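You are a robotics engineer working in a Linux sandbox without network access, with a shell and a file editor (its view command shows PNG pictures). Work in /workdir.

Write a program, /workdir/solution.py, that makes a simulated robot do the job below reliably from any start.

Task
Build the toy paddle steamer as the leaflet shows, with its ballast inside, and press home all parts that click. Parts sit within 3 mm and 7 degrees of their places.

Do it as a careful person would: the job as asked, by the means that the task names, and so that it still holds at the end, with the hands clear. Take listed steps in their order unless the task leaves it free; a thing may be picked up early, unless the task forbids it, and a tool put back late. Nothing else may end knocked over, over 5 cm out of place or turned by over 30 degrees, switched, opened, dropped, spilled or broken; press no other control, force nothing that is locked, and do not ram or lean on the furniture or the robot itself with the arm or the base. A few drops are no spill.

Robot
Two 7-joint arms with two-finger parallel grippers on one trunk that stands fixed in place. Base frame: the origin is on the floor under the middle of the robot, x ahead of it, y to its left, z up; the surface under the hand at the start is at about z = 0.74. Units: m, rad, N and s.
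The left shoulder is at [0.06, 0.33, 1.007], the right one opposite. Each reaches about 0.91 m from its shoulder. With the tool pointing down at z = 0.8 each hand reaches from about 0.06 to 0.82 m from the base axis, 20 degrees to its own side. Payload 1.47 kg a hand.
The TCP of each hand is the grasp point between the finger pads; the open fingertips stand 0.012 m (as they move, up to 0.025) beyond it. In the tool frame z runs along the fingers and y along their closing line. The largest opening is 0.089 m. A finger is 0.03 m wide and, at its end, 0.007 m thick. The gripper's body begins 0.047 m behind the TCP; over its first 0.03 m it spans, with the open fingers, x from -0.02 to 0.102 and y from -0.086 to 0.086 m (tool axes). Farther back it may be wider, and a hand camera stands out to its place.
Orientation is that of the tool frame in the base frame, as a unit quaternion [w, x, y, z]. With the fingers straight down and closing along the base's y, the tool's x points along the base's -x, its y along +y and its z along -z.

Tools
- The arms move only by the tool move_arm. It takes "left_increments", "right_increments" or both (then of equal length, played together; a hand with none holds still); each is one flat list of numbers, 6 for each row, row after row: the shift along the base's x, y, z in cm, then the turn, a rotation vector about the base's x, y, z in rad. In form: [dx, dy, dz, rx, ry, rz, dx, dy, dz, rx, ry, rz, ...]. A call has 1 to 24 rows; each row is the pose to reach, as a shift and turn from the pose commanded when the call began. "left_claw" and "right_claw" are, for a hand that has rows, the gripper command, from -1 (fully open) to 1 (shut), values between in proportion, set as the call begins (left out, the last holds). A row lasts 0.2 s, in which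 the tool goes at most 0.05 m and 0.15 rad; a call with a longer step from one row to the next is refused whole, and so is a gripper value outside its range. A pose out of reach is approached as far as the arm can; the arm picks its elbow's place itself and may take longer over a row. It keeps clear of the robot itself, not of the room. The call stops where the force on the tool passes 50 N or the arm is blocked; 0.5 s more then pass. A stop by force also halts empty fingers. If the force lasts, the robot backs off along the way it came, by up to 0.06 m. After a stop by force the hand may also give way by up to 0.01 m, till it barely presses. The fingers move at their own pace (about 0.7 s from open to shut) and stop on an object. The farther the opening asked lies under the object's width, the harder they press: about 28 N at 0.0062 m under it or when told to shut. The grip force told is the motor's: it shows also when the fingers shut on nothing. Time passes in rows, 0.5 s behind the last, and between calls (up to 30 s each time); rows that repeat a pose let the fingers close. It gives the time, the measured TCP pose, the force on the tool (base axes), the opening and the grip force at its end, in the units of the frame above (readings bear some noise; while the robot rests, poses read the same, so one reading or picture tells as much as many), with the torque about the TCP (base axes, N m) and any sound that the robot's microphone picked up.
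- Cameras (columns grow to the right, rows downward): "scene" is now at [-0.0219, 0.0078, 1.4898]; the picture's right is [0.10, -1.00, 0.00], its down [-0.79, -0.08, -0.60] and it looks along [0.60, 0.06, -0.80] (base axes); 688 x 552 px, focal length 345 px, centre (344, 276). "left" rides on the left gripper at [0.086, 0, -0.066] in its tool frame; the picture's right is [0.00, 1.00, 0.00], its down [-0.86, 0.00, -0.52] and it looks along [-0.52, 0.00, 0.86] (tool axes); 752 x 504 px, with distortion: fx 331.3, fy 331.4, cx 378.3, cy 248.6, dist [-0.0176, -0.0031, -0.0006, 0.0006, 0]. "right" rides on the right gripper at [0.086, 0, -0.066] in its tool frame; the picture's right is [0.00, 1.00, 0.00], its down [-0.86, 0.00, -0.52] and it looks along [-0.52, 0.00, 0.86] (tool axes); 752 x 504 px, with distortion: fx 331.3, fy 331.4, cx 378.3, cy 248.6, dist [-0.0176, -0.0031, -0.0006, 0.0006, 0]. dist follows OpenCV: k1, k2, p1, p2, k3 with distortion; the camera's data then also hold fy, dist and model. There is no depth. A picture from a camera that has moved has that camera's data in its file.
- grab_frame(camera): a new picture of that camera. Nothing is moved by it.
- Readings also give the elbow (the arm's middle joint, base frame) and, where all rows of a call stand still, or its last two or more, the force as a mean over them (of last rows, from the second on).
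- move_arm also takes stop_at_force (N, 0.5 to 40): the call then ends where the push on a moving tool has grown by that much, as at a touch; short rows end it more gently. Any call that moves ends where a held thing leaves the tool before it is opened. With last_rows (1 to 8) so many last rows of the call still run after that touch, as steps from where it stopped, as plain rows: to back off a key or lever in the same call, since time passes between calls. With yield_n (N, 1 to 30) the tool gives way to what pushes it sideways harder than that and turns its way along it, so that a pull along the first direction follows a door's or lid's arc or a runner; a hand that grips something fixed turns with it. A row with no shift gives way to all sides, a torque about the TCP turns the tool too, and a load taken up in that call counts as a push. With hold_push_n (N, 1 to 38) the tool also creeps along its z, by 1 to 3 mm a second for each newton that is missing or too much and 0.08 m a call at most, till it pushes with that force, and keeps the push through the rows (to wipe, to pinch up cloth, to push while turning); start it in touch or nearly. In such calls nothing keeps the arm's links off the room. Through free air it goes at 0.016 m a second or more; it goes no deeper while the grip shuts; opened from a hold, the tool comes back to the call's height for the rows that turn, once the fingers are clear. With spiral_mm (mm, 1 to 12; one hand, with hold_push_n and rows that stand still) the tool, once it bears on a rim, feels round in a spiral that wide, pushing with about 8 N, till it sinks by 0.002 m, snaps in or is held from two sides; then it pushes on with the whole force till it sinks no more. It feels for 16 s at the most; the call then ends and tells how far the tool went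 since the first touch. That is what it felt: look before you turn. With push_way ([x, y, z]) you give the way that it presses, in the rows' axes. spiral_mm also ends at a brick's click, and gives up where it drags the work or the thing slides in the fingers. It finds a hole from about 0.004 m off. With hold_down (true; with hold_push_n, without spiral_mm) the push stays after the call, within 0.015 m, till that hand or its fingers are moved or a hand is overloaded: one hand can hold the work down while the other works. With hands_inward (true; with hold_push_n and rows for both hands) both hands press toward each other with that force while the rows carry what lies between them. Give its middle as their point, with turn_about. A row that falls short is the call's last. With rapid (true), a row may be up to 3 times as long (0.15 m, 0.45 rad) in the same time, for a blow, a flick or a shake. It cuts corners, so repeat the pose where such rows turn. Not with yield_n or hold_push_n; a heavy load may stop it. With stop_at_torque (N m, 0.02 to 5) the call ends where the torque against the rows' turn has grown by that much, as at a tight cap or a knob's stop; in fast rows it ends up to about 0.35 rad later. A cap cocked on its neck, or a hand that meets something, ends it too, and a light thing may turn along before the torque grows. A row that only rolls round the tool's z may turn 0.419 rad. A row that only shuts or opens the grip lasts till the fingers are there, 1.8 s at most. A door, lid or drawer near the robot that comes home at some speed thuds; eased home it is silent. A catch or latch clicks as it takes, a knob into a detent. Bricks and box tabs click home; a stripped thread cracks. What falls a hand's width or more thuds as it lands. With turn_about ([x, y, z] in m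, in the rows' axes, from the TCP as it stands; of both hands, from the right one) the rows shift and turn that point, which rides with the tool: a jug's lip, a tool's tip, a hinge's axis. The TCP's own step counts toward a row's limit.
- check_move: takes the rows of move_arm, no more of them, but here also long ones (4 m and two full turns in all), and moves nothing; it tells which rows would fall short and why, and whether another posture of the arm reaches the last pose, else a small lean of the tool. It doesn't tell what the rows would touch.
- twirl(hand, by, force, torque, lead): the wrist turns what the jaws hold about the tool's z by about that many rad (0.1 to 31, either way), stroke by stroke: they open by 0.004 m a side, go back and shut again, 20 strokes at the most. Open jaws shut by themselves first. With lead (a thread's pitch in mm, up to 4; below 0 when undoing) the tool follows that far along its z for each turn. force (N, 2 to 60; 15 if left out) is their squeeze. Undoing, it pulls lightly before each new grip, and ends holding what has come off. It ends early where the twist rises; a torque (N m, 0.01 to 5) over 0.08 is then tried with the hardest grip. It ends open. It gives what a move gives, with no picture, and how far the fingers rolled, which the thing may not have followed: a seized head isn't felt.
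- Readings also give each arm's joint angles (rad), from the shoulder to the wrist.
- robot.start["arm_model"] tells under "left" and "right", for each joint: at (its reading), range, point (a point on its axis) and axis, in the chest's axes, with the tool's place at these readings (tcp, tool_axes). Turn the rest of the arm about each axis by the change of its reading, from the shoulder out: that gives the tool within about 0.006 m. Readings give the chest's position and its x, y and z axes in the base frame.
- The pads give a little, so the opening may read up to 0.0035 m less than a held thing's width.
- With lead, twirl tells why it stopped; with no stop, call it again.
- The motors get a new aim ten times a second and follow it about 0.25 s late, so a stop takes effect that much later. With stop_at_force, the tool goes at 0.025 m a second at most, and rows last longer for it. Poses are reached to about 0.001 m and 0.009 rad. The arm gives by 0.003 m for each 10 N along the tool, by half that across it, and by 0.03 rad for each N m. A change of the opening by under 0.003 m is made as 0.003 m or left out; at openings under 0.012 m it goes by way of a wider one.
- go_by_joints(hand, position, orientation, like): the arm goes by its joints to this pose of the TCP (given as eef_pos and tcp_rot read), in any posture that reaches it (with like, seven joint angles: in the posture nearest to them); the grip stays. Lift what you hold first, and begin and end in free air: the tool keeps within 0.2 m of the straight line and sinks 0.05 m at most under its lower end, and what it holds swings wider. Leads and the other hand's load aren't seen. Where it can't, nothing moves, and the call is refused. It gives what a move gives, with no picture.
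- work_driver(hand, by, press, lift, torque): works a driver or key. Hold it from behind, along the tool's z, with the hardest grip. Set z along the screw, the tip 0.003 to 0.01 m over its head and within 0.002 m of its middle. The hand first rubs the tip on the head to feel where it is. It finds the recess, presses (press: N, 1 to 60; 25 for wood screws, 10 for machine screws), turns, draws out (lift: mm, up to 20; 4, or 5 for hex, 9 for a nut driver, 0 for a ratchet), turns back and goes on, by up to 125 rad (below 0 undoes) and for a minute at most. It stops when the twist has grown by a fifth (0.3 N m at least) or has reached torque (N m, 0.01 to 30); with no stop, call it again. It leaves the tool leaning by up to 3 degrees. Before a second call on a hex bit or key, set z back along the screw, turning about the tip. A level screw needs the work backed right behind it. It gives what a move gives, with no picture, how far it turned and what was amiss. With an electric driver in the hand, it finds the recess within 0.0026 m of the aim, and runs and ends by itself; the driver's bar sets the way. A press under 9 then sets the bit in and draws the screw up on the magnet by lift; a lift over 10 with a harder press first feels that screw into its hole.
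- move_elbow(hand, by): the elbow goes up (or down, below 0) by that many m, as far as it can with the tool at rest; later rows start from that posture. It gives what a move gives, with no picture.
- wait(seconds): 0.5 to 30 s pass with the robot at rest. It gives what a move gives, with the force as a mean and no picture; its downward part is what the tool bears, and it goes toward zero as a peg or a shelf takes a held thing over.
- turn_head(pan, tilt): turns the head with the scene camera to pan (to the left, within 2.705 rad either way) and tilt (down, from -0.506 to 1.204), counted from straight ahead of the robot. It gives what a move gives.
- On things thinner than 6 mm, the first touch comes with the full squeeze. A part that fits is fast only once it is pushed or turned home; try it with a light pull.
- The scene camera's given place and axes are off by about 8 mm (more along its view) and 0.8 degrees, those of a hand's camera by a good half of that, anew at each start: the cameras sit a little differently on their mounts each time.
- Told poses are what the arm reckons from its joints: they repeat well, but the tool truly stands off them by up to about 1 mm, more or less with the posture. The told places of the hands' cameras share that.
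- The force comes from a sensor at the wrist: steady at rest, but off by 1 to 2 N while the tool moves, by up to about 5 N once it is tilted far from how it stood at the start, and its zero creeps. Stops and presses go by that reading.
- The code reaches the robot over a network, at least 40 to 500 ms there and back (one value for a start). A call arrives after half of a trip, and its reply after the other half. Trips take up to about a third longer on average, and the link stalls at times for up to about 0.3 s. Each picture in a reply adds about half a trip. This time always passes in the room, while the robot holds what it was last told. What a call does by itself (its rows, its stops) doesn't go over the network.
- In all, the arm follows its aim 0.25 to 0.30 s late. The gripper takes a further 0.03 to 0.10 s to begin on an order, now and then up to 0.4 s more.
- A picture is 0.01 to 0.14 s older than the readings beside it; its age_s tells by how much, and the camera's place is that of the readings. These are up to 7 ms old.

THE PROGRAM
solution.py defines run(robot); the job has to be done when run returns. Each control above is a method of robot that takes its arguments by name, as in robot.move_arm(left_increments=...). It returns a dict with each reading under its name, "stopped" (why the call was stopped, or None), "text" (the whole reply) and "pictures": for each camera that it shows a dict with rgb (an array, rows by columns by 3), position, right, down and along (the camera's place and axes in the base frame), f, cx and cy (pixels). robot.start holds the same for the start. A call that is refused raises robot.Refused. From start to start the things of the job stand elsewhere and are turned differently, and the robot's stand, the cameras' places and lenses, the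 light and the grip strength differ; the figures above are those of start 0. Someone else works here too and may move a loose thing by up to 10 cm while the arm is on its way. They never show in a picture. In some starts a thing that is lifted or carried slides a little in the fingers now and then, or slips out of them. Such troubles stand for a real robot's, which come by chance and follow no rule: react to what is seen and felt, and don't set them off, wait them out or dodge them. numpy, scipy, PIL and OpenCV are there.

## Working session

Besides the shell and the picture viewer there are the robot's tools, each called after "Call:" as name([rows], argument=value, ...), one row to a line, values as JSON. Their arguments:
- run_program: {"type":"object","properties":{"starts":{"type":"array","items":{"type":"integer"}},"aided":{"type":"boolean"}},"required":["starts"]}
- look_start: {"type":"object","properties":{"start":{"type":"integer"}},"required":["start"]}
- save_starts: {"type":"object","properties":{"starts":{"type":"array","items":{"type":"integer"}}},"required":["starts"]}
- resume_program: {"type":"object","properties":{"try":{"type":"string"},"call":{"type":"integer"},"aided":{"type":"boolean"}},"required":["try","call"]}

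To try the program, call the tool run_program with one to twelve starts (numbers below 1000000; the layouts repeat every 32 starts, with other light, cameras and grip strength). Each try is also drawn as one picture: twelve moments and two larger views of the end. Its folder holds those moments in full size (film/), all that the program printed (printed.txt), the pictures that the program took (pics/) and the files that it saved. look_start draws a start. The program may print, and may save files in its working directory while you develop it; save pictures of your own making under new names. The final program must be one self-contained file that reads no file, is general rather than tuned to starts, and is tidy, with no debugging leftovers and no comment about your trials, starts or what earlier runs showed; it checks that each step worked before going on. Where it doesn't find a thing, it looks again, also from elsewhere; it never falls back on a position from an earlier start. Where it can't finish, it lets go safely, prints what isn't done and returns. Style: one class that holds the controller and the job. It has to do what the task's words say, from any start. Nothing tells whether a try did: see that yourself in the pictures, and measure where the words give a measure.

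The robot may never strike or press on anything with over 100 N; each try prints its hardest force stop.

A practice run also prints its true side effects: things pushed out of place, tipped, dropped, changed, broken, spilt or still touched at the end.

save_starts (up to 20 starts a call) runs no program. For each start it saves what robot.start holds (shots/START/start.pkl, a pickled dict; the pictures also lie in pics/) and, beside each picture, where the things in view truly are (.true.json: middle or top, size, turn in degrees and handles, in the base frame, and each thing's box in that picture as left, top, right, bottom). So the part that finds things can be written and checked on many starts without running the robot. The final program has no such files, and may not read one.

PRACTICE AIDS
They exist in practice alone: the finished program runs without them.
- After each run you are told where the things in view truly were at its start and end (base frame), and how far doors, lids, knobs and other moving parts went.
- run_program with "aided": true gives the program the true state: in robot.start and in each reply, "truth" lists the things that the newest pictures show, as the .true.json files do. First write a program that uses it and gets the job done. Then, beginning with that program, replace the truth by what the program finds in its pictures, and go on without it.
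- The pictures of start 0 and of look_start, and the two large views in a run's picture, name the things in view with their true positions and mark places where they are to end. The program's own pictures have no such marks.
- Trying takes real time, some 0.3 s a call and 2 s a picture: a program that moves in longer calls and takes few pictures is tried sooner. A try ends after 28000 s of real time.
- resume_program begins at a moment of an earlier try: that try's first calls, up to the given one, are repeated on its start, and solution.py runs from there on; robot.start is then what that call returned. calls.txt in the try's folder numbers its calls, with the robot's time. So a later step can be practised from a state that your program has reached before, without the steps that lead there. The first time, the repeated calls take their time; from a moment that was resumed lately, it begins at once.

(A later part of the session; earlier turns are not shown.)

```bash
cd /workdir && cat src/d_vision.py src/e_finding.py
```

```text
# ---------------------------------------------------------------- cameras

def new_view(picture, errors=np.zeros(10), screens=()):
    """A picture with its camera's pose and optics; screens are things that stand before the lens."""
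    axes = np.array([picture["right"], picture["down"], picture["along"]]).T
    told = frame(1000 * np.array(picture["position"]), Rotation.from_matrix(axes).as_matrix())
    image = cv2.GaussianBlur(picture["rgb"].astype(np.float32), (0, 0), 0.7)
    optics = np.array([picture["f"], picture.get("fy", picture["f"]), picture["cx"], picture["cy"],
                       *picture.get("dist", np.zeros(5))])
    view = Record(told=told, optics=optics, image=image, screens=list(screens))
    correct(view, errors)
    return view


def correct(view, errors):
    """errors: the camera's shift and turn on its mount, then those of its focal length, centre and k1."""
    view.pose = view.told @ nudged(np.eye(4), errors[:6])
    view.focal, view.centre = view.optics[:2] * (1 + errors[6]), view.optics[2:4] + errors[7:9]
    view.lens = view.optics[4:] + np.r_[errors[9], 0, 0, 0, 0]


def project(view, points):
    local = apply(inv(view.pose), points)
    x, y = (local[:, :2] / np.maximum(local[:, 2:], 1)).T
    k1, k2, p1, p2, k3 = view.lens
    square = np.minimum(x * x + y * y, 3)
    gain = 1 + square * (k1 + square * (k2 + square * k3))
    return np.c_[x * gain + 2 * p1 * x * y + p2 * (square + 2 * x * x),
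                 y * gain + p1 * (square + 2 * y * y) + 2 * p2 * x * y] * view.focal + view.centre


def on_level(view, pixels, z):
    """Where the lines of sight through these pixels meet the height z."""
    flat = (np.reshape(pixels, (-1, 1, 2)) - view.centre) / view.focal
    flat = cv2.undistortPoints(flat, np.eye(3), view.lens).reshape(-1, 2)
    rays = np.c_[flat, np.ones(len(flat))] @ view.pose[:3, :3].T
    return view.pose[:3, 3] + rays * (z - view.pose[2, 3]) / np.minimum(rays[:, 2:], -1e-3)


def pick_from(image, pixels, method=cv2.INTER_LINEAR):
    return cv2.remap(image, pixels.astype(np.float32), None, method, borderMode=cv2.BORDER_REPLICATE)


def in_sight(view, points, others):
    """Which points are in the picture and not behind one of the others."""
    pixels, eye = project(view, points), view.pose[:3, 3]
    seen = (pixels > 4).all(1) & (pixels < np.array(view.image.shape[1::-1]) - 5).all(1)
    seen &= (points - eye) @ view.pose[:3, 2] > 25
    for other in [*others, *view.screens]:
        back = inv(other.pose)
        if seen.any():
            seen[seen] = ~hidden(other.shape, apply(back, eye), apply(back, points[seen]))
    return seen


def visible_edges(view, thing, others=()):
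    points, normals, outline, clear = contour(thing.shape, apply(inv(thing.pose), view.pose[:3, 3]))
    seen = in_sight(view, apply(thing.pose, clear), [other for other in others if other is not thing])
    return apply(thing.pose, points[seen]), normals[seen] @ thing.pose[:3, :3].T, outline[seen]


def edge_pixels(view, points, normals):
    """The edges' pixels, their directions in the picture and the pixels to a millimetre."""
    pixels = project(view, points)
    step = 10 * (project(view, points + 0.1 * normals) - pixels)
    return pixels, unit(step), norm(step, axis=1)


# ---------------------------------------------------------------- fitting shapes to pictures

def match(view, thing, others, reach):
    """Looks across each of the thing's edges for an edge in the picture: reach pixels each way, more if it is close."""
    points, normals, outline = visible_edges(view, thing, others)
    if len(points) < 4:
        return None
    pixels, ways, scale = edge_pixels(view, points, normals)
    reach = round(2 * reach * np.clip(np.median(scale) / 2.2, 1, 2.5)) / 2
    steps = np.arange(-reach - 1.5, reach + 1.6, 0.5)
    line, side = pixels[:, None] + steps[:, None] * ways[:, None], ways[:, None, ::-1] * (1, -1)
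    left, middle, right = (pick_from(view.image, line + k * side, cv2.INTER_CUBIC) for k in (-1, 0, 1))
    profile = (left + middle + right) / 3
    across = norm(profile[:, 4:] - profile[:, :-4], axis=2) / 2
    strength = np.maximum(across - 0.35 * norm(left - right, axis=2)[:, 2:-2], 0)[:, 1:-1]
    peaks = (across[:, 1:-1] >= across[:, 2:]) & (across[:, 1:-1] > across[:, :-2])
    row, expected, window = np.arange(len(points)), np.zeros(len(points)), reach
    if reach > 3:
        # First the shift and turn of all edges together that suit best, then each edge near that.
        arms = pixels - pixels.mean(0)
        effects = np.c_[ways, (arms * side[:, 0]).sum(1) / max(norm(arms, axis=1).max(), 2 * reach)]
        moves = (np.mgrid[-8:9, -8:9, -8:9:2] * max(1, reach / 8)).reshape(3, -1)
        sizes = (norm(moves[:2], axis=0) + abs(moves[2])) / reach
        moves, some = moves[:, sizes <= 1], row[::len(row) // 250 + 1]
        support = np.minimum(strength, 12)[some[:, None], np.round(2 * (effects[some] @ moves + reach)).astype(int)]
        expected = effects @ moves[:, (support.sum(0) * (1 - 0.2 * sizes[sizes <= 1] ** 2)).argmax()]
        window = max(3, 0.4 * reach)
    merit = peaks * np.sqrt(strength) * np.exp(-((steps[3:-3] - expected[:, None]) / window) ** 2)
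    best = merit.argmax(1)
    before, peak, after = (across[row, best + k] for k in range(3))
    found = merit[row, best] > 0
    miss = found * (steps[best + 3] + 0.25 * (before - after) / np.minimum(before - 2 * peak + after, -1e-6))
    weight = found * np.clip((strength[row, best] - 2) / 7, 0, 1)
    trust = weight / (1 + (4 * (miss - expected) / window) ** 2) / (0.12 + 0.02 * scale ** 2) / np.sqrt(len(points))
    return Record(view=view, thing=thing, points=apply(inv(thing.pose), points), outline=outline, ways=ways,
                  normals=normals @ view.pose[:3, :3] * scale[:, None], pixels=pixels + miss[:, None] * ways,
                  borne=weight * (abs(miss) < np.maximum(1, 0.35 * scale)), trust=trust)


def freedom(members, origin, spread):
    """Things that may move as one about origin; spread: how far, along and round its axes.
    With no origin, the members are views that share their camera's errors."""
    return Record(members=members, poses=[member.pose for member in members], origin=origin,
                  spread=np.array(spread, float), step=np.zeros(len(spread)))


def slopes(m, points, unknown):
    """How a match's errors change with the unknown's step."""
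    normals = m.normals @ m.view.pose[:3, :3].T
    origin = m.view.pose if unknown.origin is None else unknown.origin
    rows = np.c_[normals @ origin[:3, :3], np.cross(points - origin[:3, 3], normals) @ origin[:3, :3]]
    if unknown.origin is None:
        out = m.pixels - m.view.centre
        zoom = (out * m.ways).sum(1)
        return np.c_[-rows, zoom, m.ways, zoom * ((out / m.view.focal) ** 2).sum(1)]
    return rows


def solve(matches, unknowns):
    """One least-squares step for all the unknowns."""
    ends = np.cumsum([len(unknown.step) for unknown in unknowns])
    stiffness = np.concatenate([unknown.spread ** -2 for unknown in unknowns])
    normal, pull = np.diag(stiffness), -stiffness * np.concatenate([unknown.step for unknown in unknowns])
    for m in matches:
        points = apply(m.thing.pose, m.points)
        error = ((project(m.view, points) - m.pixels) * m.ways).sum(1)
        rows = np.zeros((len(points), len(pull)))
        for end, unknown in zip(ends, unknowns):
            if any(member is m.thing or member is m.view for member in unknown.members):
                rows[:, end - len(unknown.step):end] = slopes(m, points, unknown)
        # Blur swells or shrinks an outline as a whole, which must not be taken for distance.
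        swell, give = rows.T @ (m.trust * m.outline), m.trust @ m.outline + 16
        normal += rows.T @ (rows * m.trust[:, None]) - np.outer(swell, swell) / give
        pull -= rows.T @ (m.trust * error) - swell * ((m.trust * m.outline) @ error) / give
    for unknown, step in zip(unknowns, np.split(np.linalg.solve(normal, pull), ends[:-1])):
        unknown.step = unknown.step + step
        for member, pose in zip(unknown.members, unknown.poses):
            if unknown.origin is None:
                correct(member, unknown.step)
            else:
                member.pose = unknown.origin @ nudged(np.eye(4), unknown.step) @ inv(unknown.origin) @ pose


def fit(views, groups, others, reaches=(6, 4, 2.5, 1.5, 1.5), mounts=()):
    """Moves the groups till their edges lie on those in the views. Gives the last matches."""
    matches = []
    for reach in reaches:
        matches = [match(view, thing, others, reach) for view in views for group in groups for thing in group.members]
        matches = [m for m in matches if m]
        solve(matches, [*groups, *mounts])
    return matches


def edge_count(matches):
    return sum(len(m.points) for m in matches)


def agreement(matches, least=12):
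    """The share of the edges in sight that the pictures bear out."""
    return sum(m.borne.sum() for m in matches) / max(edge_count(matches), least)


# ---------------------------------------------------------------- finding things

WOOD = np.array([190, 135, 72])
# Ranges of hue (degrees), saturation and value, once the picture is balanced on the table's wood.
TINTS = {
    "wood": ((24, 39), (0.42, 0.8), (0.4, 1.1)),
    "red": ((-12, 14), (0.48, 1), (0.25, 2)),
    "orange": ((12, 33), (0.75, 1), (0.45, 2)),
    "brown": ((13, 27), (0.52, 1), (0.17, 0.6)),
    "yellow": ((38, 60), (0.72, 1), (0.35, 2)),
    "cream": ((39, 64), (0.24, 0.6), (0.68, 2)),
    "green": ((62, 135), (0.4, 1), (0.06, 2)),
    "teal": ((140, 190), (0.33, 1), (0.25, 2)),
    "blue": ((195, 235), (0.2, 1), (0.25, 2)),
    "pale": ((-60, 300), (0, 0.38), (0.35, 2)),
    "black": ((-60, 300), (0, 1), (0, 0.24)),
}
CELL = 2.0
CORNER = np.array([260.0, -700.0])
GRID = np.mgrid[0:370, 0:700].transpose(1, 2, 0) * CELL + CORNER


def height_map(things):
    """The height of the highest thing over each square millimetre of the table."""
    heights = np.full((2 * GRID.shape[0], 2 * GRID.shape[1]), TABLE, np.float32)
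    solids = [apply(thing.pose, corners) for thing in things for corners in thing.shape.solids]
    for corners in sorted(solids, key=lambda corners: corners[:, 2].max()):
        outline = cv2.convexHull((16 * (corners[:, :2] - CORNER)[:, ::-1]).astype(np.int32))
        cv2.fillConvexPoly(heights, outline, corners[:, 2].max(), shift=4)
    return heights


def under(heights, points, cell=1):
    """The map's values under the points, which come in rows."""
    return pick_from(heights, (points[..., 1::-1] - CORNER[::-1].astype(np.float32)) / cell, cv2.INTER_NEAREST)


def disc(radius):
    return cv2.getStructuringElement(cv2.MORPH_ELLIPSE, (2 * radius + 1,) * 2)


def room_left(table, things):
    """For each cell of the grid, how far it is from these things and from the table's edges."""
    free = table & (height_map(things)[::2, ::2] <= TABLE)
    return CELL * cv2.distanceTransform(np.pad(free, 1).astype(np.uint8), cv2.DIST_L2, 5)[1:-1, 1:-1]


def hsv(image):
    colours = cv2.cvtColor((image / 255).astype(np.float32), cv2.COLOR_RGB2HSV)
    colours[..., 0] = (colours[..., 0] + 60) % 360 - 60
    return colours


def tinted(view, tint):
    """The pixels of this colour, as ones."""
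    def within(colours, ranges):
        return cv2.inRange(colours, *np.array(ranges, float).T) > 0

    if not hasattr(view, "colours"):
        wood = view.image[within(hsv(view.image), TINTS["wood"])]
        view.colours = hsv(view.image * (WOOD / np.median(wood, 0) if len(wood) > 5000 else 1))
    return within(view.colours, TINTS[tint]).astype(np.float32)


def silhouette(view, things, marked=()):
    """Ones where the view shows these things, and twos where it shows the marked ones."""
    mask = np.zeros(view.image.shape[:2], np.uint8)
    solids = [(apply(thing.pose, corners), value) for value, group in ((1, things), (2, marked))
              for thing in group for corners in thing.shape.solids]
    for corners, value in sorted(solids, key=lambda solid: solid[0][:, 2].max()):
        if apply(inv(view.pose), corners)[:, 2].min() > 5:
            cv2.fillConvexPoly(mask, cv2.convexHull((16 * project(view, corners)).astype(np.int32)), value, shift=4)
    return mask


def clues(view, tint, known):
    """Where the view would tell of a new thing of this colour: fully, or less where known things of other
    colours may stand before it."""
    alike = [thing for thing in known if thing.kind not in KINDS or KINDS[thing.kind].tint == tint]
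    mask = silhouette(view, [thing for thing in known if not any(thing is other for other in alike)], alike)
    telling = np.where(mask > 0, 0.3 + 0.7 * tinted(view, tint), 1).astype(np.float32)
    telling[cv2.dilate(silhouette(view, view.screens), disc(10)) | cv2.dilate(mask // 2, disc(3)) > 0] = 0
    telling[[0, -1]], telling[:, [0, -1]] = 0, 0
    return telling


def colour_maps(views, tint, levels, known=()):
    """For each of these heights over each cell of the grid, the share of the views that show the colour there."""
    votes, voters = np.zeros((2, len(levels), *GRID.shape[:2]), np.float32)
    for view in views:
        telling, coloured = clues(view, tint, known), tinted(view, tint)
        for i, level in enumerate(levels):
            points = np.insert(GRID[2::5, 2::5], 2, level, axis=2)
            pixels = project(view, points.reshape(-1, 3)).reshape(*points.shape[:2], 2)
            pixels, depth = (cv2.resize(coarse, GRID.shape[1::-1])
                             for coarse in (pixels, (points - view.pose[:3, 3]) @ view.pose[:3, 2]))
            weight = pick_from(telling, pixels) * (depth > 40) * (300 / np.maximum(depth, 150)) ** 2
            votes[i] += weight * pick_from(coloured, pixels)
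            voters[i] += weight
    return votes / (voters + 0.15)


def patches(shares, length, width, count):
    """The middles of the patches of about this size that stand out best, each with its contrast."""
    inner = max(3, int(np.sqrt(length * width) / CELL) | 1)
    contrast = cv2.blur(shares, (inner, inner)) - cv2.blur(shares, (3 * inner, 3 * inner))
    for _ in range(count):
        if (height := contrast.max()) > 0.04:
            peak = place = GRID.reshape(-1, 2)[contrast.argmax()]
            for _ in range(4):
                near = norm(GRID - place, axis=2) < 0.62 * max(length, width)
                place = np.average(GRID[near], 0, shares[near] + 1e-6)
            contrast[near | (norm(GRID - peak, axis=2) < inner * CELL)] = 0
            yield place, height


def edge_field(view, tint, blur):
    """How crisply, and which way, edges run near this colour: as the cosine and sine of twice their angle."""
    gx, gy = (cv2.Sobel(view.image, -1, *order, scale=1 / 8) for order in ((1, 0), (0, 1)))
    xx, yy, xy = (gx * gx).sum(2), (gy * gy).sum(2), (gx * gy).sum(2)
    ridge = np.maximum(np.sqrt(xx + yy) - cv2.GaussianBlur(np.sqrt(xx + yy), (0, 0), 2), 0)
    strength = np.minimum(5 * cv2.blur(tinted(view, tint), (9, 9)), 1) * ridge / (ridge + 2)
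    return cv2.GaussianBlur(np.dstack([xx - yy, 2 * xy]) * (strength / (xx + yy + 1))[..., None], (0, 0), blur)


def rough_poses(kind, rest, place, views, known, body):
    """The likeliest few poses of a part that rests near this place."""
    def shifted_pixels(view, points):
        return project(view, (points + shifts[:, None]).reshape(-1, 3)).reshape(len(shifts), -1, 2)

    tint, spacing = KINDS[kind].tint, max(0.06 * SHAPES[kind].extent, 1.3)
    shifts = np.mgrid[-8:9, -8:9, 0:1].reshape(3, -1).T * spacing
    step = PI / 36 if SHAPES[kind].extent > 80 else PI / 18
    yaws = np.arange(0, 2 * PI / folds(kind, rest) - 0.01, step) if folds(kind, rest) < ROUND else [0]
    poses = [shift(*place) @ spin(EZ, yaw) @ rest for yaw in yaws]
    skin = part_points(kind)[::len(part_points(kind)) // 60 + 1]
    edges, colours = np.zeros((2, len(poses), len(shifts)))
    for view in views:
        field = edge_field(view, tint, 0.8 * spacing * view.focal[0] / norm(view.pose[:3, 3] - poses[0][:3, 3]))
        mask = tinted(view, tint)
        for i, pose in enumerate(poses):
            points, normals, _ = visible_edges(view, new_thing(kind, pose, body), known)
            if len(points) > 4:
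                stride = len(points) // 100 + 1
                u, v = edge_pixels(view, points[::stride], normals[::stride])[1].T
                found = pick_from(field, shifted_pixels(view, points[::stride]))
                edges[i] += stride * (found * np.c_[u * u - v * v, 2 * u * v]).sum((1, 2))
                colours[i] += pick_from(mask, shifted_pixels(view, apply(pose, skin))).mean(1)
    scores = (edges * (0.2 + colours)).reshape(len(poses), 17, 17)
    peaks = np.argwhere((scores == maximum_filter(scores, 3, mode="wrap")) & (scores > 0.5 * scores.max()))
    return [shift(*shifts[17 * i + j]) @ poses[k] for k, i, j in sorted(peaks, key=lambda peak: -scores[tuple(peak)])[:5]]


def nearest_views(views, point, count):
    """The views that show the point best."""
    def poorness(view):
        local = apply(inv(view.pose), point)
        return norm(local) * (1 + (local[0] ** 2 + local[1] ** 2) / local[2] ** 2)

    return sorted((view for view in views if in_sight(view, point[None], ())[0]), key=poorness)[:count]


def colour_share(thing, views, known):
    """How much of the thing has its colour in the views."""
    skin, others = apply(thing.pose, part_points(thing.kind)), [other for other in known if other is not thing]
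    shown = [pick_from(tinted(view, KINDS[thing.kind].tint), project(view, skin)[None])[0][in_sight(view, skin, others)]
             for view in views]
    return sum(colours.sum() for colours in shown) / max(sum(map(len, shown)), 5)


def rate(thing, matches, views, known, least=12):
    """Notes how well the views show the thing: as a score up to 1, and as the sum of what speaks for it."""
    thing.score = agreement(matches, least) * min(1, 0.3 + 2.5 * colour_share(thing, views, known))
    thing.evidence = (thing.score - 0.35) * max(edge_count(matches), least)


def play(thing, slack=10.0, rise=0.03):
    """Frees the thing to slide and turn on the table, or every way if it is perched."""
    thing.pose = thing.pose if thing.perched else settled(thing.kind, thing.pose)
    spread = (slack, slack, slack, 0.03 * slack, 0.03 * slack, 0.3) if thing.perched else (slack, slack, rise, 0.001, 0.001, 0.3)
    return freedom([thing], frame(middle_of(thing)), spread)


def turned_over(part):
    return part.pose @ shift(z=2 * part.shape.middle[2]) @ spin(EX, PI)


def mark_evidence(part, views, others):
    """How much more the views show the part's marks where they should be than where they would be were it turned over."""
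    darkness = []
    for pose in (part.pose, turned_over(part)):
        total, weights = 0.0, 0.05
        for (place, beside), view in product(MARKS.get(part.kind, []), views):
            mark = pose @ place
            way = view.pose[:3, 3] - mark[:3, 3]
            facing = mark[:3, 2] @ unit(way)
            if facing > 0.25 and in_sight(view, mark[None, :3, 3], others)[0]:
                inner, outer = (pick_from(view.image, project(view, apply(mark, points))[None])[0].mean(0)
                                for points in (1.4 * circle(12), beside))
                weight = (300 * facing / norm(way)) ** 2
                total, weights = total + weight * (0.72 - inner @ outer / (outer @ outer + 1)), weights + weight
        darkness.append(total / weights)
    return darkness[0] - darkness[1]


def fits_among(part, known):
    """Whether the part keeps, for the most, out of the known things."""
    points = apply(part.pose, part_points(part.kind))
    within = points[:, 2] < TABLE - 3
    for other in known:
        depths = np.c_[apply(inv(other.pose), points), np.ones(len(points))] @ other.shape.planes.T
        within |= (np.maximum.reduceat(depths, other.shape.starts, 1) < -1.4).any(1)
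    return within.mean() < 0.15


def locate(kind, place, views, known, body=None):
    """The ways that a part fits on the table near this place."""
    found = []
    views = nearest_views(views, np.r_[place, TABLE + 10], 3)
    for rank, rest in enumerate(KINDS[kind].rests if views else []):
        for pose in rough_poses(kind, resting(kind, rest), place, views[:2], known, body):
            thing = new_thing(kind, pose, body)
            wide = max(0.1 * thing.shape.extent, 4)
            matches = fit(views, [play(thing, rise=0.3 * wide)], known, (wide, wide, (wide + 4) / 2, 4, 3, 2, 1.5))
            rate(thing, matches, views, known, 0.25 * len(thing.shape.core))
            thing.pose, thing.evidence = settled(kind, thing.pose), thing.evidence - 0.1 * abs(thing.evidence) * (rank > 0)
            found.append(thing)
    return distinct(found)


def find(kind, views, table, known, count, least=0.5, body=None):
    """Up to count parts of this kind on the table, other than the known ones."""
    room, found = room_left(table, known), []
    span = np.ptp(apply(tipped(KINDS[kind].rests[0]), SHAPES[kind].corners), axis=0)
    shares = colour_maps(views, KINDS[kind].tint, TABLE + span[2] * np.array([0.35, 0.6, 0.85]), known).mean(0)
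    for place, _ in patches(shares * (room > 8), *span[:2], 10):
        found += [thing for thing in locate(kind, place, views, known, body)
                  if under(room, middle_of(thing)[None, None], CELL) > 4]
        found = distinct(found)
        if sum(thing.score > 0.72 for thing in found) >= count:
            break
    return [thing for thing in found[:count] if thing.score > least]


def distinct(things):
    """For each place the thing that most speaks for; the best scoring first."""
    chosen = []
    for thing in sorted(things, key=lambda thing: -thing.evidence):
        if all(norm(middle_of(thing) - middle_of(other)) > 20 for other in chosen):
            chosen.append(thing)
    return sorted(chosen, key=lambda thing: -thing.score)


def glimpses(kind, views, table, known, count):
    """The points, on the table or on what stands there, that have the colour of this kind of part."""
    levels = TABLE + np.arange(8, 130, 12)
    support = cv2.dilate(height_map(known)[::2, ::2], disc(round(0.5 * SHAPES[kind].extent)))
    inland = room_left(table, [thing for thing in known if thing.kind == "leaflet"]) > 12
    width, length = np.sort(np.ptp(SHAPES[kind].corners, axis=0))[1:]
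    found = [(contrast, np.r_[place, level])
             for level, shares in zip(levels, colour_maps(views, KINDS[kind].tint, levels, known))
             for place, contrast in patches(shares ** 2 * (inland & (level < support + 30)), length, width, count)]
    chosen = []
    for _, point in sorted(found, key=lambda entry: -entry[0]):
        if all(norm((point - other)[:2]) > max(30, 0.5 * length) for other in chosen):
            chosen.append(point)
    return chosen[:count]


def locate_perched(kind, point, views, known):
    """The ways that a part fits near this point, however it is turned: first by its colour, then by its edges."""
    def cover(pose):
        total, corners = 0.0, apply(pose, body.corners)
        for view, gain in zip(views, gains):
            pixels, mask = (4 * project(view, corners)).astype(np.int32), np.zeros(gain.shape, np.uint8)
            for outline in np.split(pixels, ends):
                cv2.fillConvexPoly(mask, cv2.convexHull(outline), 1, shift=4)
            total += cv2.sumElems(cv2.copyTo(gain, mask))[0]
        return total * (1 - np.sign(total) * 0.05 * max(0, TABLE - 2 - corners[:, 2].min()))

    def climb(pose, size):
        best = cover(pose @ to_middle)
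        for share in np.geomspace(size, 0.25 * size, 130):
            trial = nudged(pose, share * random.normal(size=6) * (random.random(6) < 0.5) * np.repeat([body.extent / 2, 1], 3))
            if (value := cover(trial @ to_middle)) > best:
                best, pose = value, trial
        return best, pose

    body, tint, random = SHAPES[kind], KINDS[kind].tint, np.random.default_rng(0)
    to_middle, ends = shift(*-body.middle), np.cumsum([len(corners) for corners in body.solids])[:-1]
    gains = [cv2.resize(clues(view, tint, known) * (1.7 * tinted(view, tint) - 0.7), None, fx=0.25, fy=0.25,
                        interpolation=cv2.INTER_AREA) for view in views]
    turns = Rotation.random(600, random).as_matrix()
    point = climb(max((frame(point, turn) for turn in turns[:100]), key=lambda pose: cover(pose @ to_middle)), 0.6)[1][:3, 3]
    starts = sorted((frame(point, turn) for turn in turns), key=lambda pose: -cover(pose @ to_middle))[:24]
    peaks = sorted((climb(pose, 0.3) for pose in starts), key=lambda entry: -entry[0])[:8]
    found = []
    for (_, pose), flip in product(peaks, (np.eye(4), spin(EX, PI), spin(EY, PI), spin(EZ, PI))):
        thing = new_thing(kind, climb(pose @ flip, 0.12)[1] @ to_middle, perched=True)
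        rate(thing, fit(views, [play(thing)], known, (9, 7, 5, 4, 3, 2, 1.5)), views, known, 0.25 * len(body.core))
        thing.pose, thing.evidence = plainest(kind, thing.pose), 0.8 * thing.evidence
        found.append(thing)
    return distinct(found)


def find_table(views):
    """The cells of the grid that lie on the table, and the leaflet, at whose foot the wood ends."""
    wood = colour_maps(views, "wood", [TABLE])[0]
    _, labels, sizes, _ = cv2.connectedComponentsWithStats(cv2.erode((wood > 0.6).astype(np.uint8), disc(2)))
    outline = cv2.convexHull(np.argwhere(labels == 1 + sizes[1:, 4].argmax())[:, ::-1].astype(np.int32))
    table = cv2.fillConvexPoly(np.zeros(wood.shape, np.uint8), outline, 1) > 0
    local = np.mgrid[-170:171:2, -560:561:2].transpose(1, 2, 0)
    best, pose = -np.inf, None
    for yaw in rad(np.arange(-24, 25, 1.5)):
        turned = shift(800, 0, TABLE) @ spin(EZ, yaw)
        cells = (local @ turned[:2, :2].T + turned[:2, 3] - CORNER) / CELL
        strips = cv2.blur(pick_from(wood, cells[..., ::-1]), (210, 6))
        drop = strips[:-6] - strips[6:]
        i, j = np.unravel_index(drop.argmax(), drop.shape)
        if drop[i, j] > best:
            best, pose = drop[i, j], turned @ shift(*local[i + 3, j])
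    return table, new_thing("leaflet", pose)
```

```bash
cd /workdir && cat dev/log.py dev/lib.py dev/sub.py dev/an.py dev/lv.sh dev/t_odd.py dev/t_plan.py; ls runs
```

```text
# ---- development harness
import pickle, time, traceback
np.set_printoptions(suppress=True, linewidth=220, precision=1)
LOG = open("log.txt", "w", buffering=1); T0 = time.time()
def log(*a): print(*a, file=LOG)
_print = print
def print(*a, file=None): _print(*a, file=LOG); file or _print(*a)
DEG = np.array([1, 1, 1, 57.3, 57.3, 57.3])
def draw(v, things, f=2):
    im = cv2.resize(np.clip(v.image, 0, 255).astype(np.uint8)[:, :, ::-1], None, fx=f, fy=f, interpolation=cv2.INTER_CUBIC)
    for t in things:
        if len(t.shape.core) == 0: continue
        X, _, _ = visible_edges(Record(**{**vars(v), "screens": [s for s in v.screens if s is not t]}), t, things)
        for u in (project(v, X) + .5) * f - .5 if len(X) else []:
            cv2.circle(im, (int(u[0] * 16), int(u[1] * 16)), 12, (255, 0, 0) if t.kind in ("cabin", "deck", "mast", "ballast", "wheel", "lamp") else (255, 255, 255), -1, cv2.LINE_AA, 4)
    return im[::-1, ::-1]
PENDING = []
def flush(S, tag):
    for v in PENDING:
        things = S.things(v.held) + v.screens[1:]
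        name = f"v{v.call:04d}_{tag.replace(' ', '_')}"
        cv2.imwrite(name + ".jpg", draw(v, things), [cv2.IMWRITE_JPEG_QUALITY, 85])
        pic = dict(v.picture); pic["rgb"] = cv2.imencode(".png", pic["rgb"])[1]
        pickle.dump(dict(picture=pic, errors=S.errors[v.hand], tool=v.tool, opening=v.opening, hand=v.hand, things=[(t.kind, t.pose) for t in things], boat=list(S.boat), held=v.in_tool), open(name + ".pkl", "wb"))
    PENDING.clear()
def save_state(S):
    pickle.dump({k: v for k, v in vars(S).items() if k not in ("robot", "reply")}, open(f"state{S.robot.n:04d}.pkl", "wb"))
class Spy:
    def __init__(s, robot): s.r, s.n, s.start, s.Refused, s.S = robot, 0, robot.start, robot.Refused, None
    def __getattr__(s, name):
        def call(**a):
            s.n += 1
            try: r = getattr(s.r, name)(**a)
            except Exception as e: log(f"      [{s.n}] {name} REFUSED {str(e)[:300]}"); raise
            if name == "grab_frame": s.picture = r["pictures"][a["camera"]]; s.truth = r.get("truth")
            why = r.get("stopped") or ("now the measured" in r["text"] and r["text"].strip().split("\n")[-1])
            if "as much as was asked" in str(why): why = None
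            if why or r.get("heard"): log(f"      [{s.n}] {'spiral' if 'spiral_mm' in a else name}", str(why or "").replace("; the commanded pose is now the measured one", "")[:230], r.get("heard") or "")
            return r
        return call
def wrap_method(name, before=None, after=None, tag=None):
    f = getattr(Shipwright, name)
    def g(S, *a, **k):
        m = before(S, *a, **k) if before else None
        try: r = f(S, *a, **k)
        except Exception:
            if tag: flush(S, "ERR_" + name)
            raise
        if after: after(S, m, r, *a, **k)
        if tag: flush(S, tag(S, *a, **k))
        return r
    setattr(Shipwright, name, g)
def seen(S, m, v, hand):
    v.picture, v.opening, v.call, v.held, v.in_tool = S.robot.picture, S.opening[hand], S.robot.n, S.held and S.held.part, S.held and (S.held.part.kind, S.held.in_tool, S.held.grip.width); PENDING.append(v)
wrap_method("look", after=seen)
def stock(S, *a):
    log("  things", " ".join(f"{t.kind}:{getattr(t, 'score', 0):.2f}" for t in S.loose), "missing", S.missing(), "hull", S.boat["hull"].pose[:2, 3], round(np.degrees(heading(S.boat["hull"].pose[:3, 0]))), "reach", remoteness(S.boat["hull"].pose))
wrap_method("take_stock", after=lambda S, *a: (log("errors", *[e * (1, 1, 1, 1e3, 1e3, 1e3, 1e3, 1, 1, 1e3) for e in S.errors.values()]), stock(S)), tag=lambda S: "survey")
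wrap_method("recover", after=stock, tag=lambda S: "recover")
wrap_method("advance", before=lambda S, c: save_state(S))
def tilt(P): return round(float(np.degrees(np.arccos(np.clip(-P[2, 2], -1, 1)))))
def joints(S, h): return np.array(S.reply[h + "_joint angles"])[2:]
def pre_pick(S, w):
    log(f"== [{S.robot.n}] {w.part.kind} -> {w.step.name if w.rest == SEATED else w.rest} {w.hand} cost {w.cost:.1f} w{w.grip.width} tilt {tilt(w.part.pose @ w.likeness @ w.grip.tool)}/{tilt(w.goal @ w.grip.tool)} at {middle_of(w.part)[:2].round()} clock {S.reply['clock']} real {time.time() - T0:.0f}")
    return w.part.pose
wrap_method("pick", pre_pick, lambda S, P, r, w: log("  picked" if r else "  TURNED", offset(w.part.pose, P)[[0, 1, 5]] * (1, 1, 57), f"score {getattr(w.part, 'score', 0):.2f} open {S.opening[w.hand] - w.grip.width:.1f}", joints(S, w.hand)), lambda S, w: "pick_" + w.part.kind)
_best_fit = best_fit
def best_fit(kind, pose, views, others, guesses):
    F = [(_best_fit(kind, pose, views, others, [g]), g[3]) for g in guesses]
    best_fit.last = (pose, F)
    return max(F, key=lambda e: e[0].score - e[1])[0]
def fits_text():
    P, F = best_fit.last
    a = max((e for e in F if e[1] == 0), key=lambda e: e[0].score)[0]; b = max((e for e in F if e[1] > 0), key=lambda e: e[0].score - e[1])[0]
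    return offset(a.pose, P) * DEG, f"{a.score:.2f} other {b.score:.2f}", offset(b.pose, P) * DEG
def held_log(S, P, r, views):
    o = offset(S.held.in_tool, P) * DEG
    log("  held" if norm(o[:3]) < 2 and norm(o[3:]) < 3 else "  HELD", *fits_text())
wrap_method("fit_held", lambda S, v: S.held.in_tool, held_log)
wrap_method("fit_boat", lambda S, v, c: S.boat["hull"].pose, lambda S, P, r, v, c: log("  boat", offset(S.boat["hull"].pose, P) * DEG, r and round(r, 2)))
def sighted(S, m, r, step, b): S.target = r
wrap_method("sight", after=sighted, tag=lambda S, step, b: "sight_" + step.name)
wrap_method("set_down", after=lambda S, *a: setattr(S, "target", None), before=lambda S, *a: setattr(S, "target", None), tag=lambda S, *a: "down")
def slid(S, m, r, hand, target, *a, **k):
    if "stop_at_force" in k and S.held:
        ref = S.target if getattr(S, "target", None) is not None else target
        log(f"  [{S.robot.n}] F{k['stop_at_force']} {'free' if r else 'stop'}", offset(S.tool[hand], ref) * DEG, "f", np.array(S.reply[hand + "_force"]), f"open {S.opening[hand] - S.held.grip.width:.1f}", joints(S, hand) if k["stop_at_force"] < 5 else "")
wrap_method("slide", after=slid)
wrap_method("sits", after=lambda S, m, r, step, v: log("  sits" if r else "  NOT SITTING", step.name, len(v), *fits_text()), tag=lambda S, step, v: "sits_" + step.name)
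def examined(S, n, r, kind, point):
    t = S.loose[-1] if len(S.loose) > n else None
    log(f"  examine {kind} at", point.round(), t and f"found {t.score:.2f} at {middle_of(t).round()} rest {rest_of(t)} perched {t.perched}")
wrap_method("examine", lambda S, *a: len(S.loose), examined, tag=lambda S, kind, p: "examine_" + kind)
wrap_method("recognise", after=lambda S, *a: log("  recognised; adrift", S.adrift, "missing", S.missing()), tag=lambda S, v: "recognise")
def pushed(S, m, r, hand, target, *a, **k):
    if getattr(S, "pushing", None) is not None: S.pushing.append((S.force[hand].round(0), round(float(S.tool[hand][2, 3] - S.low), 1)))
wrap_method("follow", after=pushed)
def pre_push(S, hand, force, lowest): S.pushing, S.low = [], lowest + (2 if S.held else 4)
def post_push(S, m, r, hand, force, lowest):
    P, S.pushing = S.pushing, None
    log(f"  push {'grip' if S.held else 'TIPS'}", "CLICK" if S.clicked else "none", " ".join(f"{f[2]:.0f}/{norm(f[:2]):.0f}@{z}" for f, z in P))
wrap_method("push", pre_push, post_push)
wrap_method("press", before=lambda S, step: log(f"== [{S.robot.n}] press {step.name}"), tag=lambda S, step: "press_" + step.name)
def run(robot):
    S = Shipwright(Spy(robot))
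    try: S.build()
    except Exception: log(traceback.format_exc())
    flush(S, "last"); log("end", S.robot.n, S.reply["clock"], round(time.time() - T0), "done", len(S.boat), "fast", len(S.fast))
import glob,pickle,json,sys,os,time
for f in sorted(glob.glob('/workdir/src/[a-h]_*.py')): exec(compile(open(f).read(),f,'exec'))
NAMES={'toy hull':'hull','ballast block':'ballast','paddle wheel':'wheel','funnel band':'band','toy mast':'mast','life ring':'ring','main deck':'deck','long cabin':'cabin','sun deck':'sun deck','wheelhouse':'wheelhouse','wheelhouse roof':'roof','toy funnel':'funnel','toy barrel':'barrel'}
def q2m(q): return Rotation.from_quat([q[1],q[2],q[3],q[0]]).as_matrix()
def truth_things(T):
    out=[]
    for t in T:
        k=NAMES.get(t['name'])
        if not k: continue
        c=np.array(t['centre'])*1000; S=SHAPES[k]; R=spin(EZ,rad(t['yaw']))
        if k=='funnel': R=R@spin(EY,PI/2)
        if k=='barrel': R=R@spin(EZ,PI)@spin(EY,PI/2)
        P=shift(*c)@R@shift(*-S.middle)
        if k!='mast': P[2,3]+=740-apply(P,S.corners)[:,2].min()
        out.append(Record(kind=k,shape=S,pose=P))
    return out
def start_truth(s):
    T={}
    for c in ['scene','left','right']:
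        for t in json.load(open(f'/workdir/shots/{s}/pics/000_{c}.true.json'))['things']: T[(t['name'],tuple(t['centre']))]=t
    return truth_things(T.values())
def draw(v,things,f=2,col=(255,255,255),others=None):
    im=cv2.resize(np.clip(v.image,0,255).astype(np.uint8)[:,:,::-1],None,fx=f,fy=f,interpolation=cv2.INTER_CUBIC)
    for t in things:
        X,_,_=visible_edges(v,t,things if others is None else others)
        if len(X):
            for u in (project(v,X)+.5)*f-.5: cv2.circle(im,(int(u[0]*16),int(u[1]*16)),10,col if t.kind not in('cabin','deck','mast','ballast') else (255,0,0),-1,cv2.LINE_AA,4)
    return im
np.set_printoptions(suppress=True,linewidth=220,precision=2)
def load_dump(f,errors=None):
    d=pickle.load(open(f,'rb'))
    if d['picture']['rgb'].ndim<3: d['picture']['rgb']=cv2.imdecode(d['picture']['rgb'],1)
    v=new_view(d['picture'],d['errors'] if errors is None else errors[d['hand']],[Record(shape=finger_shape(round(d['opening'])),pose=d['tool'])])
    v.hand,v.tool,v.name=d['hand'],d['tool'],os.path.basename(f)[:-4]; v.things=[new_thing(k,p) for k,p in d['things']]; v.held=d.get('held')
    return v
def show(e): return (e*(1,1,1,1e3,1e3,1e3,1e3,1,1,1e3)).round(1)
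def crop(v,things,focus,size=(500,400),f=4,flip=True):
    c=(project(v,focus[None])[0]*f).astype(int); im=np.pad(draw(v,things,f),((size[1],size[1]),(size[0],size[0]),(0,0)))
    a=im[c[1]+size[1]//2:c[1]+size[1]//2+size[1],c[0]+size[0]//2:c[0]+size[0]//2+size[0]]
    return np.ascontiguousarray(a[::-1,::-1] if flip else a)
def sheet(ims,cols,out='/tmp/m.png'):
    ims=list(ims)
    while len(ims)%cols: ims.append(ims[0]*0)
    cv2.imwrite(out,np.vstack([np.hstack(ims[i:i+cols]) for i in range(0,len(ims),cols)]))
def load_state(f):
    S=Shipwright.__new__(Shipwright); vars(S).update(pickle.load(open(f,'rb'))); return S
def sub(f,a,b,n=1):
    f='/workdir/'+f
    s=open(f).read(); assert s.count(a)>=1,(f,a); open(f,'w').write(s.replace(a,b) if n==0 else s.replace(a,b,n))
def between(f,a,b,new):
    f='/workdir/'+f
    s=open(f).read(); i=s.index(a); j=s.index(b,i) if b else len(s); open(f,'w').write(s[:i]+new+s[j:])
import sys,re,glob
for d in sorted(sum((glob.glob(f'/workdir/runs/{a}*') for a in sys.argv[1:]),[]),key=lambda d:(d[:17],int(d.split('start')[1]))):
    L=open(d+'/log.txt').read().split('\n'); head=''; shown=None
    print('#####',d.split('/')[-1],L[-2][:60])
    for i,l in enumerate(L):
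        if l.startswith('=='): head=re.sub(r' clock.*','',l); continue
        bad=any(k in l for k in('Setback','NOT SITTING','examine','Traceback','Error','REFUSED','While letting','Not done','TURNED','TIPS none','thud','fall short','blocked'))
        if 'stopped' in l and 'spiral' not in l and 'held thing' not in l: bad=True
        m=re.search(r'F2 (stop|free) \[\s*(\S+)\s+(\S+)\s+(\S+)',l)
        if m and float(m[4])>3: bad=True; l=l[:70]
        if l.startswith('  things') and 'missing {}' not in l: bad=True; l=l[l.index('missing'):]
        m=re.search(r'sits (.*?) \d \[.*?\] (\S+) other (\S+)',l)
        if m and max(float(m[2]),float(m[3]))<0.55: bad=True
        m=re.match(r'  boat .* (\S+)$',l)
        if m and (m[1]=='None' or float(m[1])<0.58): bad=True
        if bad:
            if shown!=head: print(head[:75]); shown=head
            print('   ',re.sub(r' +',' ',l)[:170])
#!/bin/bash
grep -v "^  boat\|^  held\|  picked\|snap$" $1/log.txt | sed 's/ clock.*//' | cut -c1-230
N0=__name__;__name__='x'; exec(open('/workdir/dev/t_plan.py').read())
for s in map(int,sys.argv[1].split(',')):
  for kind,rest in [('deck',OVERTURNED),('ballast',ON_SIDE),('cabin',OVERTURNED),('cabin',ON_SIDE),('cabin',LYING),('sun deck',OVERTURNED),('funnel',OVERTURNED),('funnel',UPRIGHT),('band',LYING),('wheelhouse',OVERTURNED),('wheelhouse',ON_SIDE),('wheelhouse',LYING),('roof',OVERTURNED),('ring',OVERTURNED),('barrel',OVERTURNED),('mast',LYING),('lamp',LYING)]:
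    if kind=='deck' or len(sys.argv)>2 and kind not in sys.argv[2:]: continue
    S=layout(s); rng=np.random.default_rng(s)
    if not any(t.kind=='lamp' for t in S.loose): S.loose.append(new_thing('lamp',shift(400,-480,TABLE)))
    hull=S.boat['hull']
    for st in JOINTS:
        if st.kind==kind: break
        S.loose.remove([t for t in S.loose if t.kind==st.kind][0]) if False else None
        p=[t for t in S.loose if t.kind==st.kind][0]; S.loose=[t for t in S.loose if t is not p]
        S.boat[st.name]=new_thing(st.kind,S.boat[st.base].pose@st.seat)
    P=[t for t in S.loose if t.kind==kind]; p=P[0]; S.loose=[t for t in S.loose if t is p or t.kind!=kind]
    p.pose=shift(*middle_of(p)[:2])@spin(EZ,rng.uniform(0,7))@resting(kind,rest)
    t0=time.time(); print(s,kind,rest,legs(S,[st])[0],round(time.time()-t0),'s',flush=True)
N=__name__;__name__='x'; exec(open('/workdir/dev/t_fit.py').read())
def desc(w):
    A=w.part.pose@w.likeness@w.grip.tool; B=w.goal@w.grip.tool
    return f"{w.hand[0]}{w.cost:.1f} t{np.degrees(np.arccos(-A[2,2])):.0f}/{np.degrees(np.arccos(-B[2,2])):.0f}>{w.rest}"
LEAF={1:(813,38,1.5),2:(848,31,3),3:(801,-48,1.5),5:(822,0,0),7:(896,147,3),8:(826,24,0),9:(826,-26,0),12:(920,-28,9),14:(858,62,10.5),15:(785,-81,-10.5),0:(795,77,0)}
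def layout(s):
    TH=[new_thing(t.kind,t.pose) for t in (load_survey(s)[1] if os.path.exists(f'/workdir/runs/006_start{s}') else start_truth(s))]
    S=Shipwright.__new__(Shipwright); S.held=None; S.shunned=[]; S.tool={h:home(h) for h in SIDES}
    x,y,a=LEAF.get(s,(880,30,0)); S.fixtures=[new_thing('leaflet',shift(x,y,TABLE)@spin(EZ,rad(a)))]
    S.boat={'hull':[t for t in TH if t.kind=='hull'][0]}; S.loose=[t for t in TH if t.kind!='hull']; S.boat['hull'].aboard=np.eye(4)
    for t in S.loose: t.pose=settled(t.kind,t.pose)
    S.fixtures+=[new_thing('holder',shift(*t.pose[:2,3],TABLE)) for t in TH if t.kind=='mast']
    S.table=(GRID[...,0]>330)&(GRID[...,1]>-600)&(GRID[...,1]<660)
    return S
def press_cost(S,step):
    part, (height, forward, opening, turn) = S.boat[step.name], step.press
    tips = shift(forward, 0, height + tip_depth(opening)) @ spin(EX, PI)
    poses = np.array([likeness @ tips @ spin(EZ, angle) for likeness in likenesses(part.kind, part.pose) for angle in (turn, -turn, PI + turn, PI - turn)])
    ground = terrain(S.things(), S.table)
    return min(awkwardness(hand, shift(z=1.5) @ poses, opening, 0, ground).min() for hand in SIDES)
def legs(S,ch):
    txt=''
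    for leg in range(6):
        w=S.plan(ch)
        if not w: return txt+' NONE',None,leg
        txt+=' '+desc(w)
        if w.rest==SEATED: return txt,w,leg
        p=w.part; p.pose=settled(p.kind,w.goal if w.rest in KINDS[p.kind].rests else w.goal@inv(tipped(w.rest))); p.perched=False
    return txt+' LOOP',None,leg
def build(S,upto=None,out=None):
    out=[] if out is None else out
    hull=S.boat['hull']
    if remoteness(hull.pose)>EASY_REACH:
        o=S.things(hull); w=easiest_carry(hull,[berths(hull,room_left(S.table,o))],terrain(o,S.table))
        out.append(f'fetch {remoteness(hull.pose)[0]:.0f} '+(desc(w)+f' {remoteness(w.goal)[0]:.0f}' if w else 'NONE'))
        if w: S.moor_at(w.goal)
    for ch in STEPS:
        ch=list(ch)
        if ch[0].kind==upto: return ch
        while ch:
            P=[t for t in S.loose if t.kind==ch[0].kind]
            txt,w,leg=legs(S,ch)
            if w: st,p=w.step,w.part
            else: st=ch[0]; p=P[0] if P else None; txt+=' '+(str(middle_of(p)[:2].round()) if p else '?')
            S.loose=[t for t in S.loose if t is not p]; ch=[c for c in ch if c is not st]
            t=S.boat[st.name]=new_thing(st.kind,S.boat[st.base].pose@st.seat); t.aboard=S.boat[st.base].aboard@st.seat
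            pc=press_cost(S,st) if st.press else 0
            if pc>1.5: txt+=f' PRESS {pc:.1f}'
            if 'NONE [' in txt or leg or pc>1.5 or w and w.cost>3.5: out.append(st.kind+txt)
if N=='__main__':
  for s in map(int,sys.argv[1].split(',')):
    S=layout(s); out=[]; t0=time.time(); build(S,None,out)
    H=S.boat['hull'].pose
    print(s,round(time.time()-t0),'s hull',H[:2,3].round(),round(np.degrees(heading(H[:3,0]))),'; '.join(out),flush=True)
002_start1
003_start0
004_start0
005_start0
006_start1
006_start12
006_start14
006_start15
006_start2
006_start3
006_start5
006_start7
006_start8
006_start9
007_start1
008_start0
008_start1
008_start2
008_start7
009_start0
009_start1
009_start2
009_start3
009_start4
009_start5
010_start6
010_start7
011_start0
011_start1
011_start10
011_start11
011_start2
011_start3
011_start4
011_start5
011_start8
011_start9
012_start2
```

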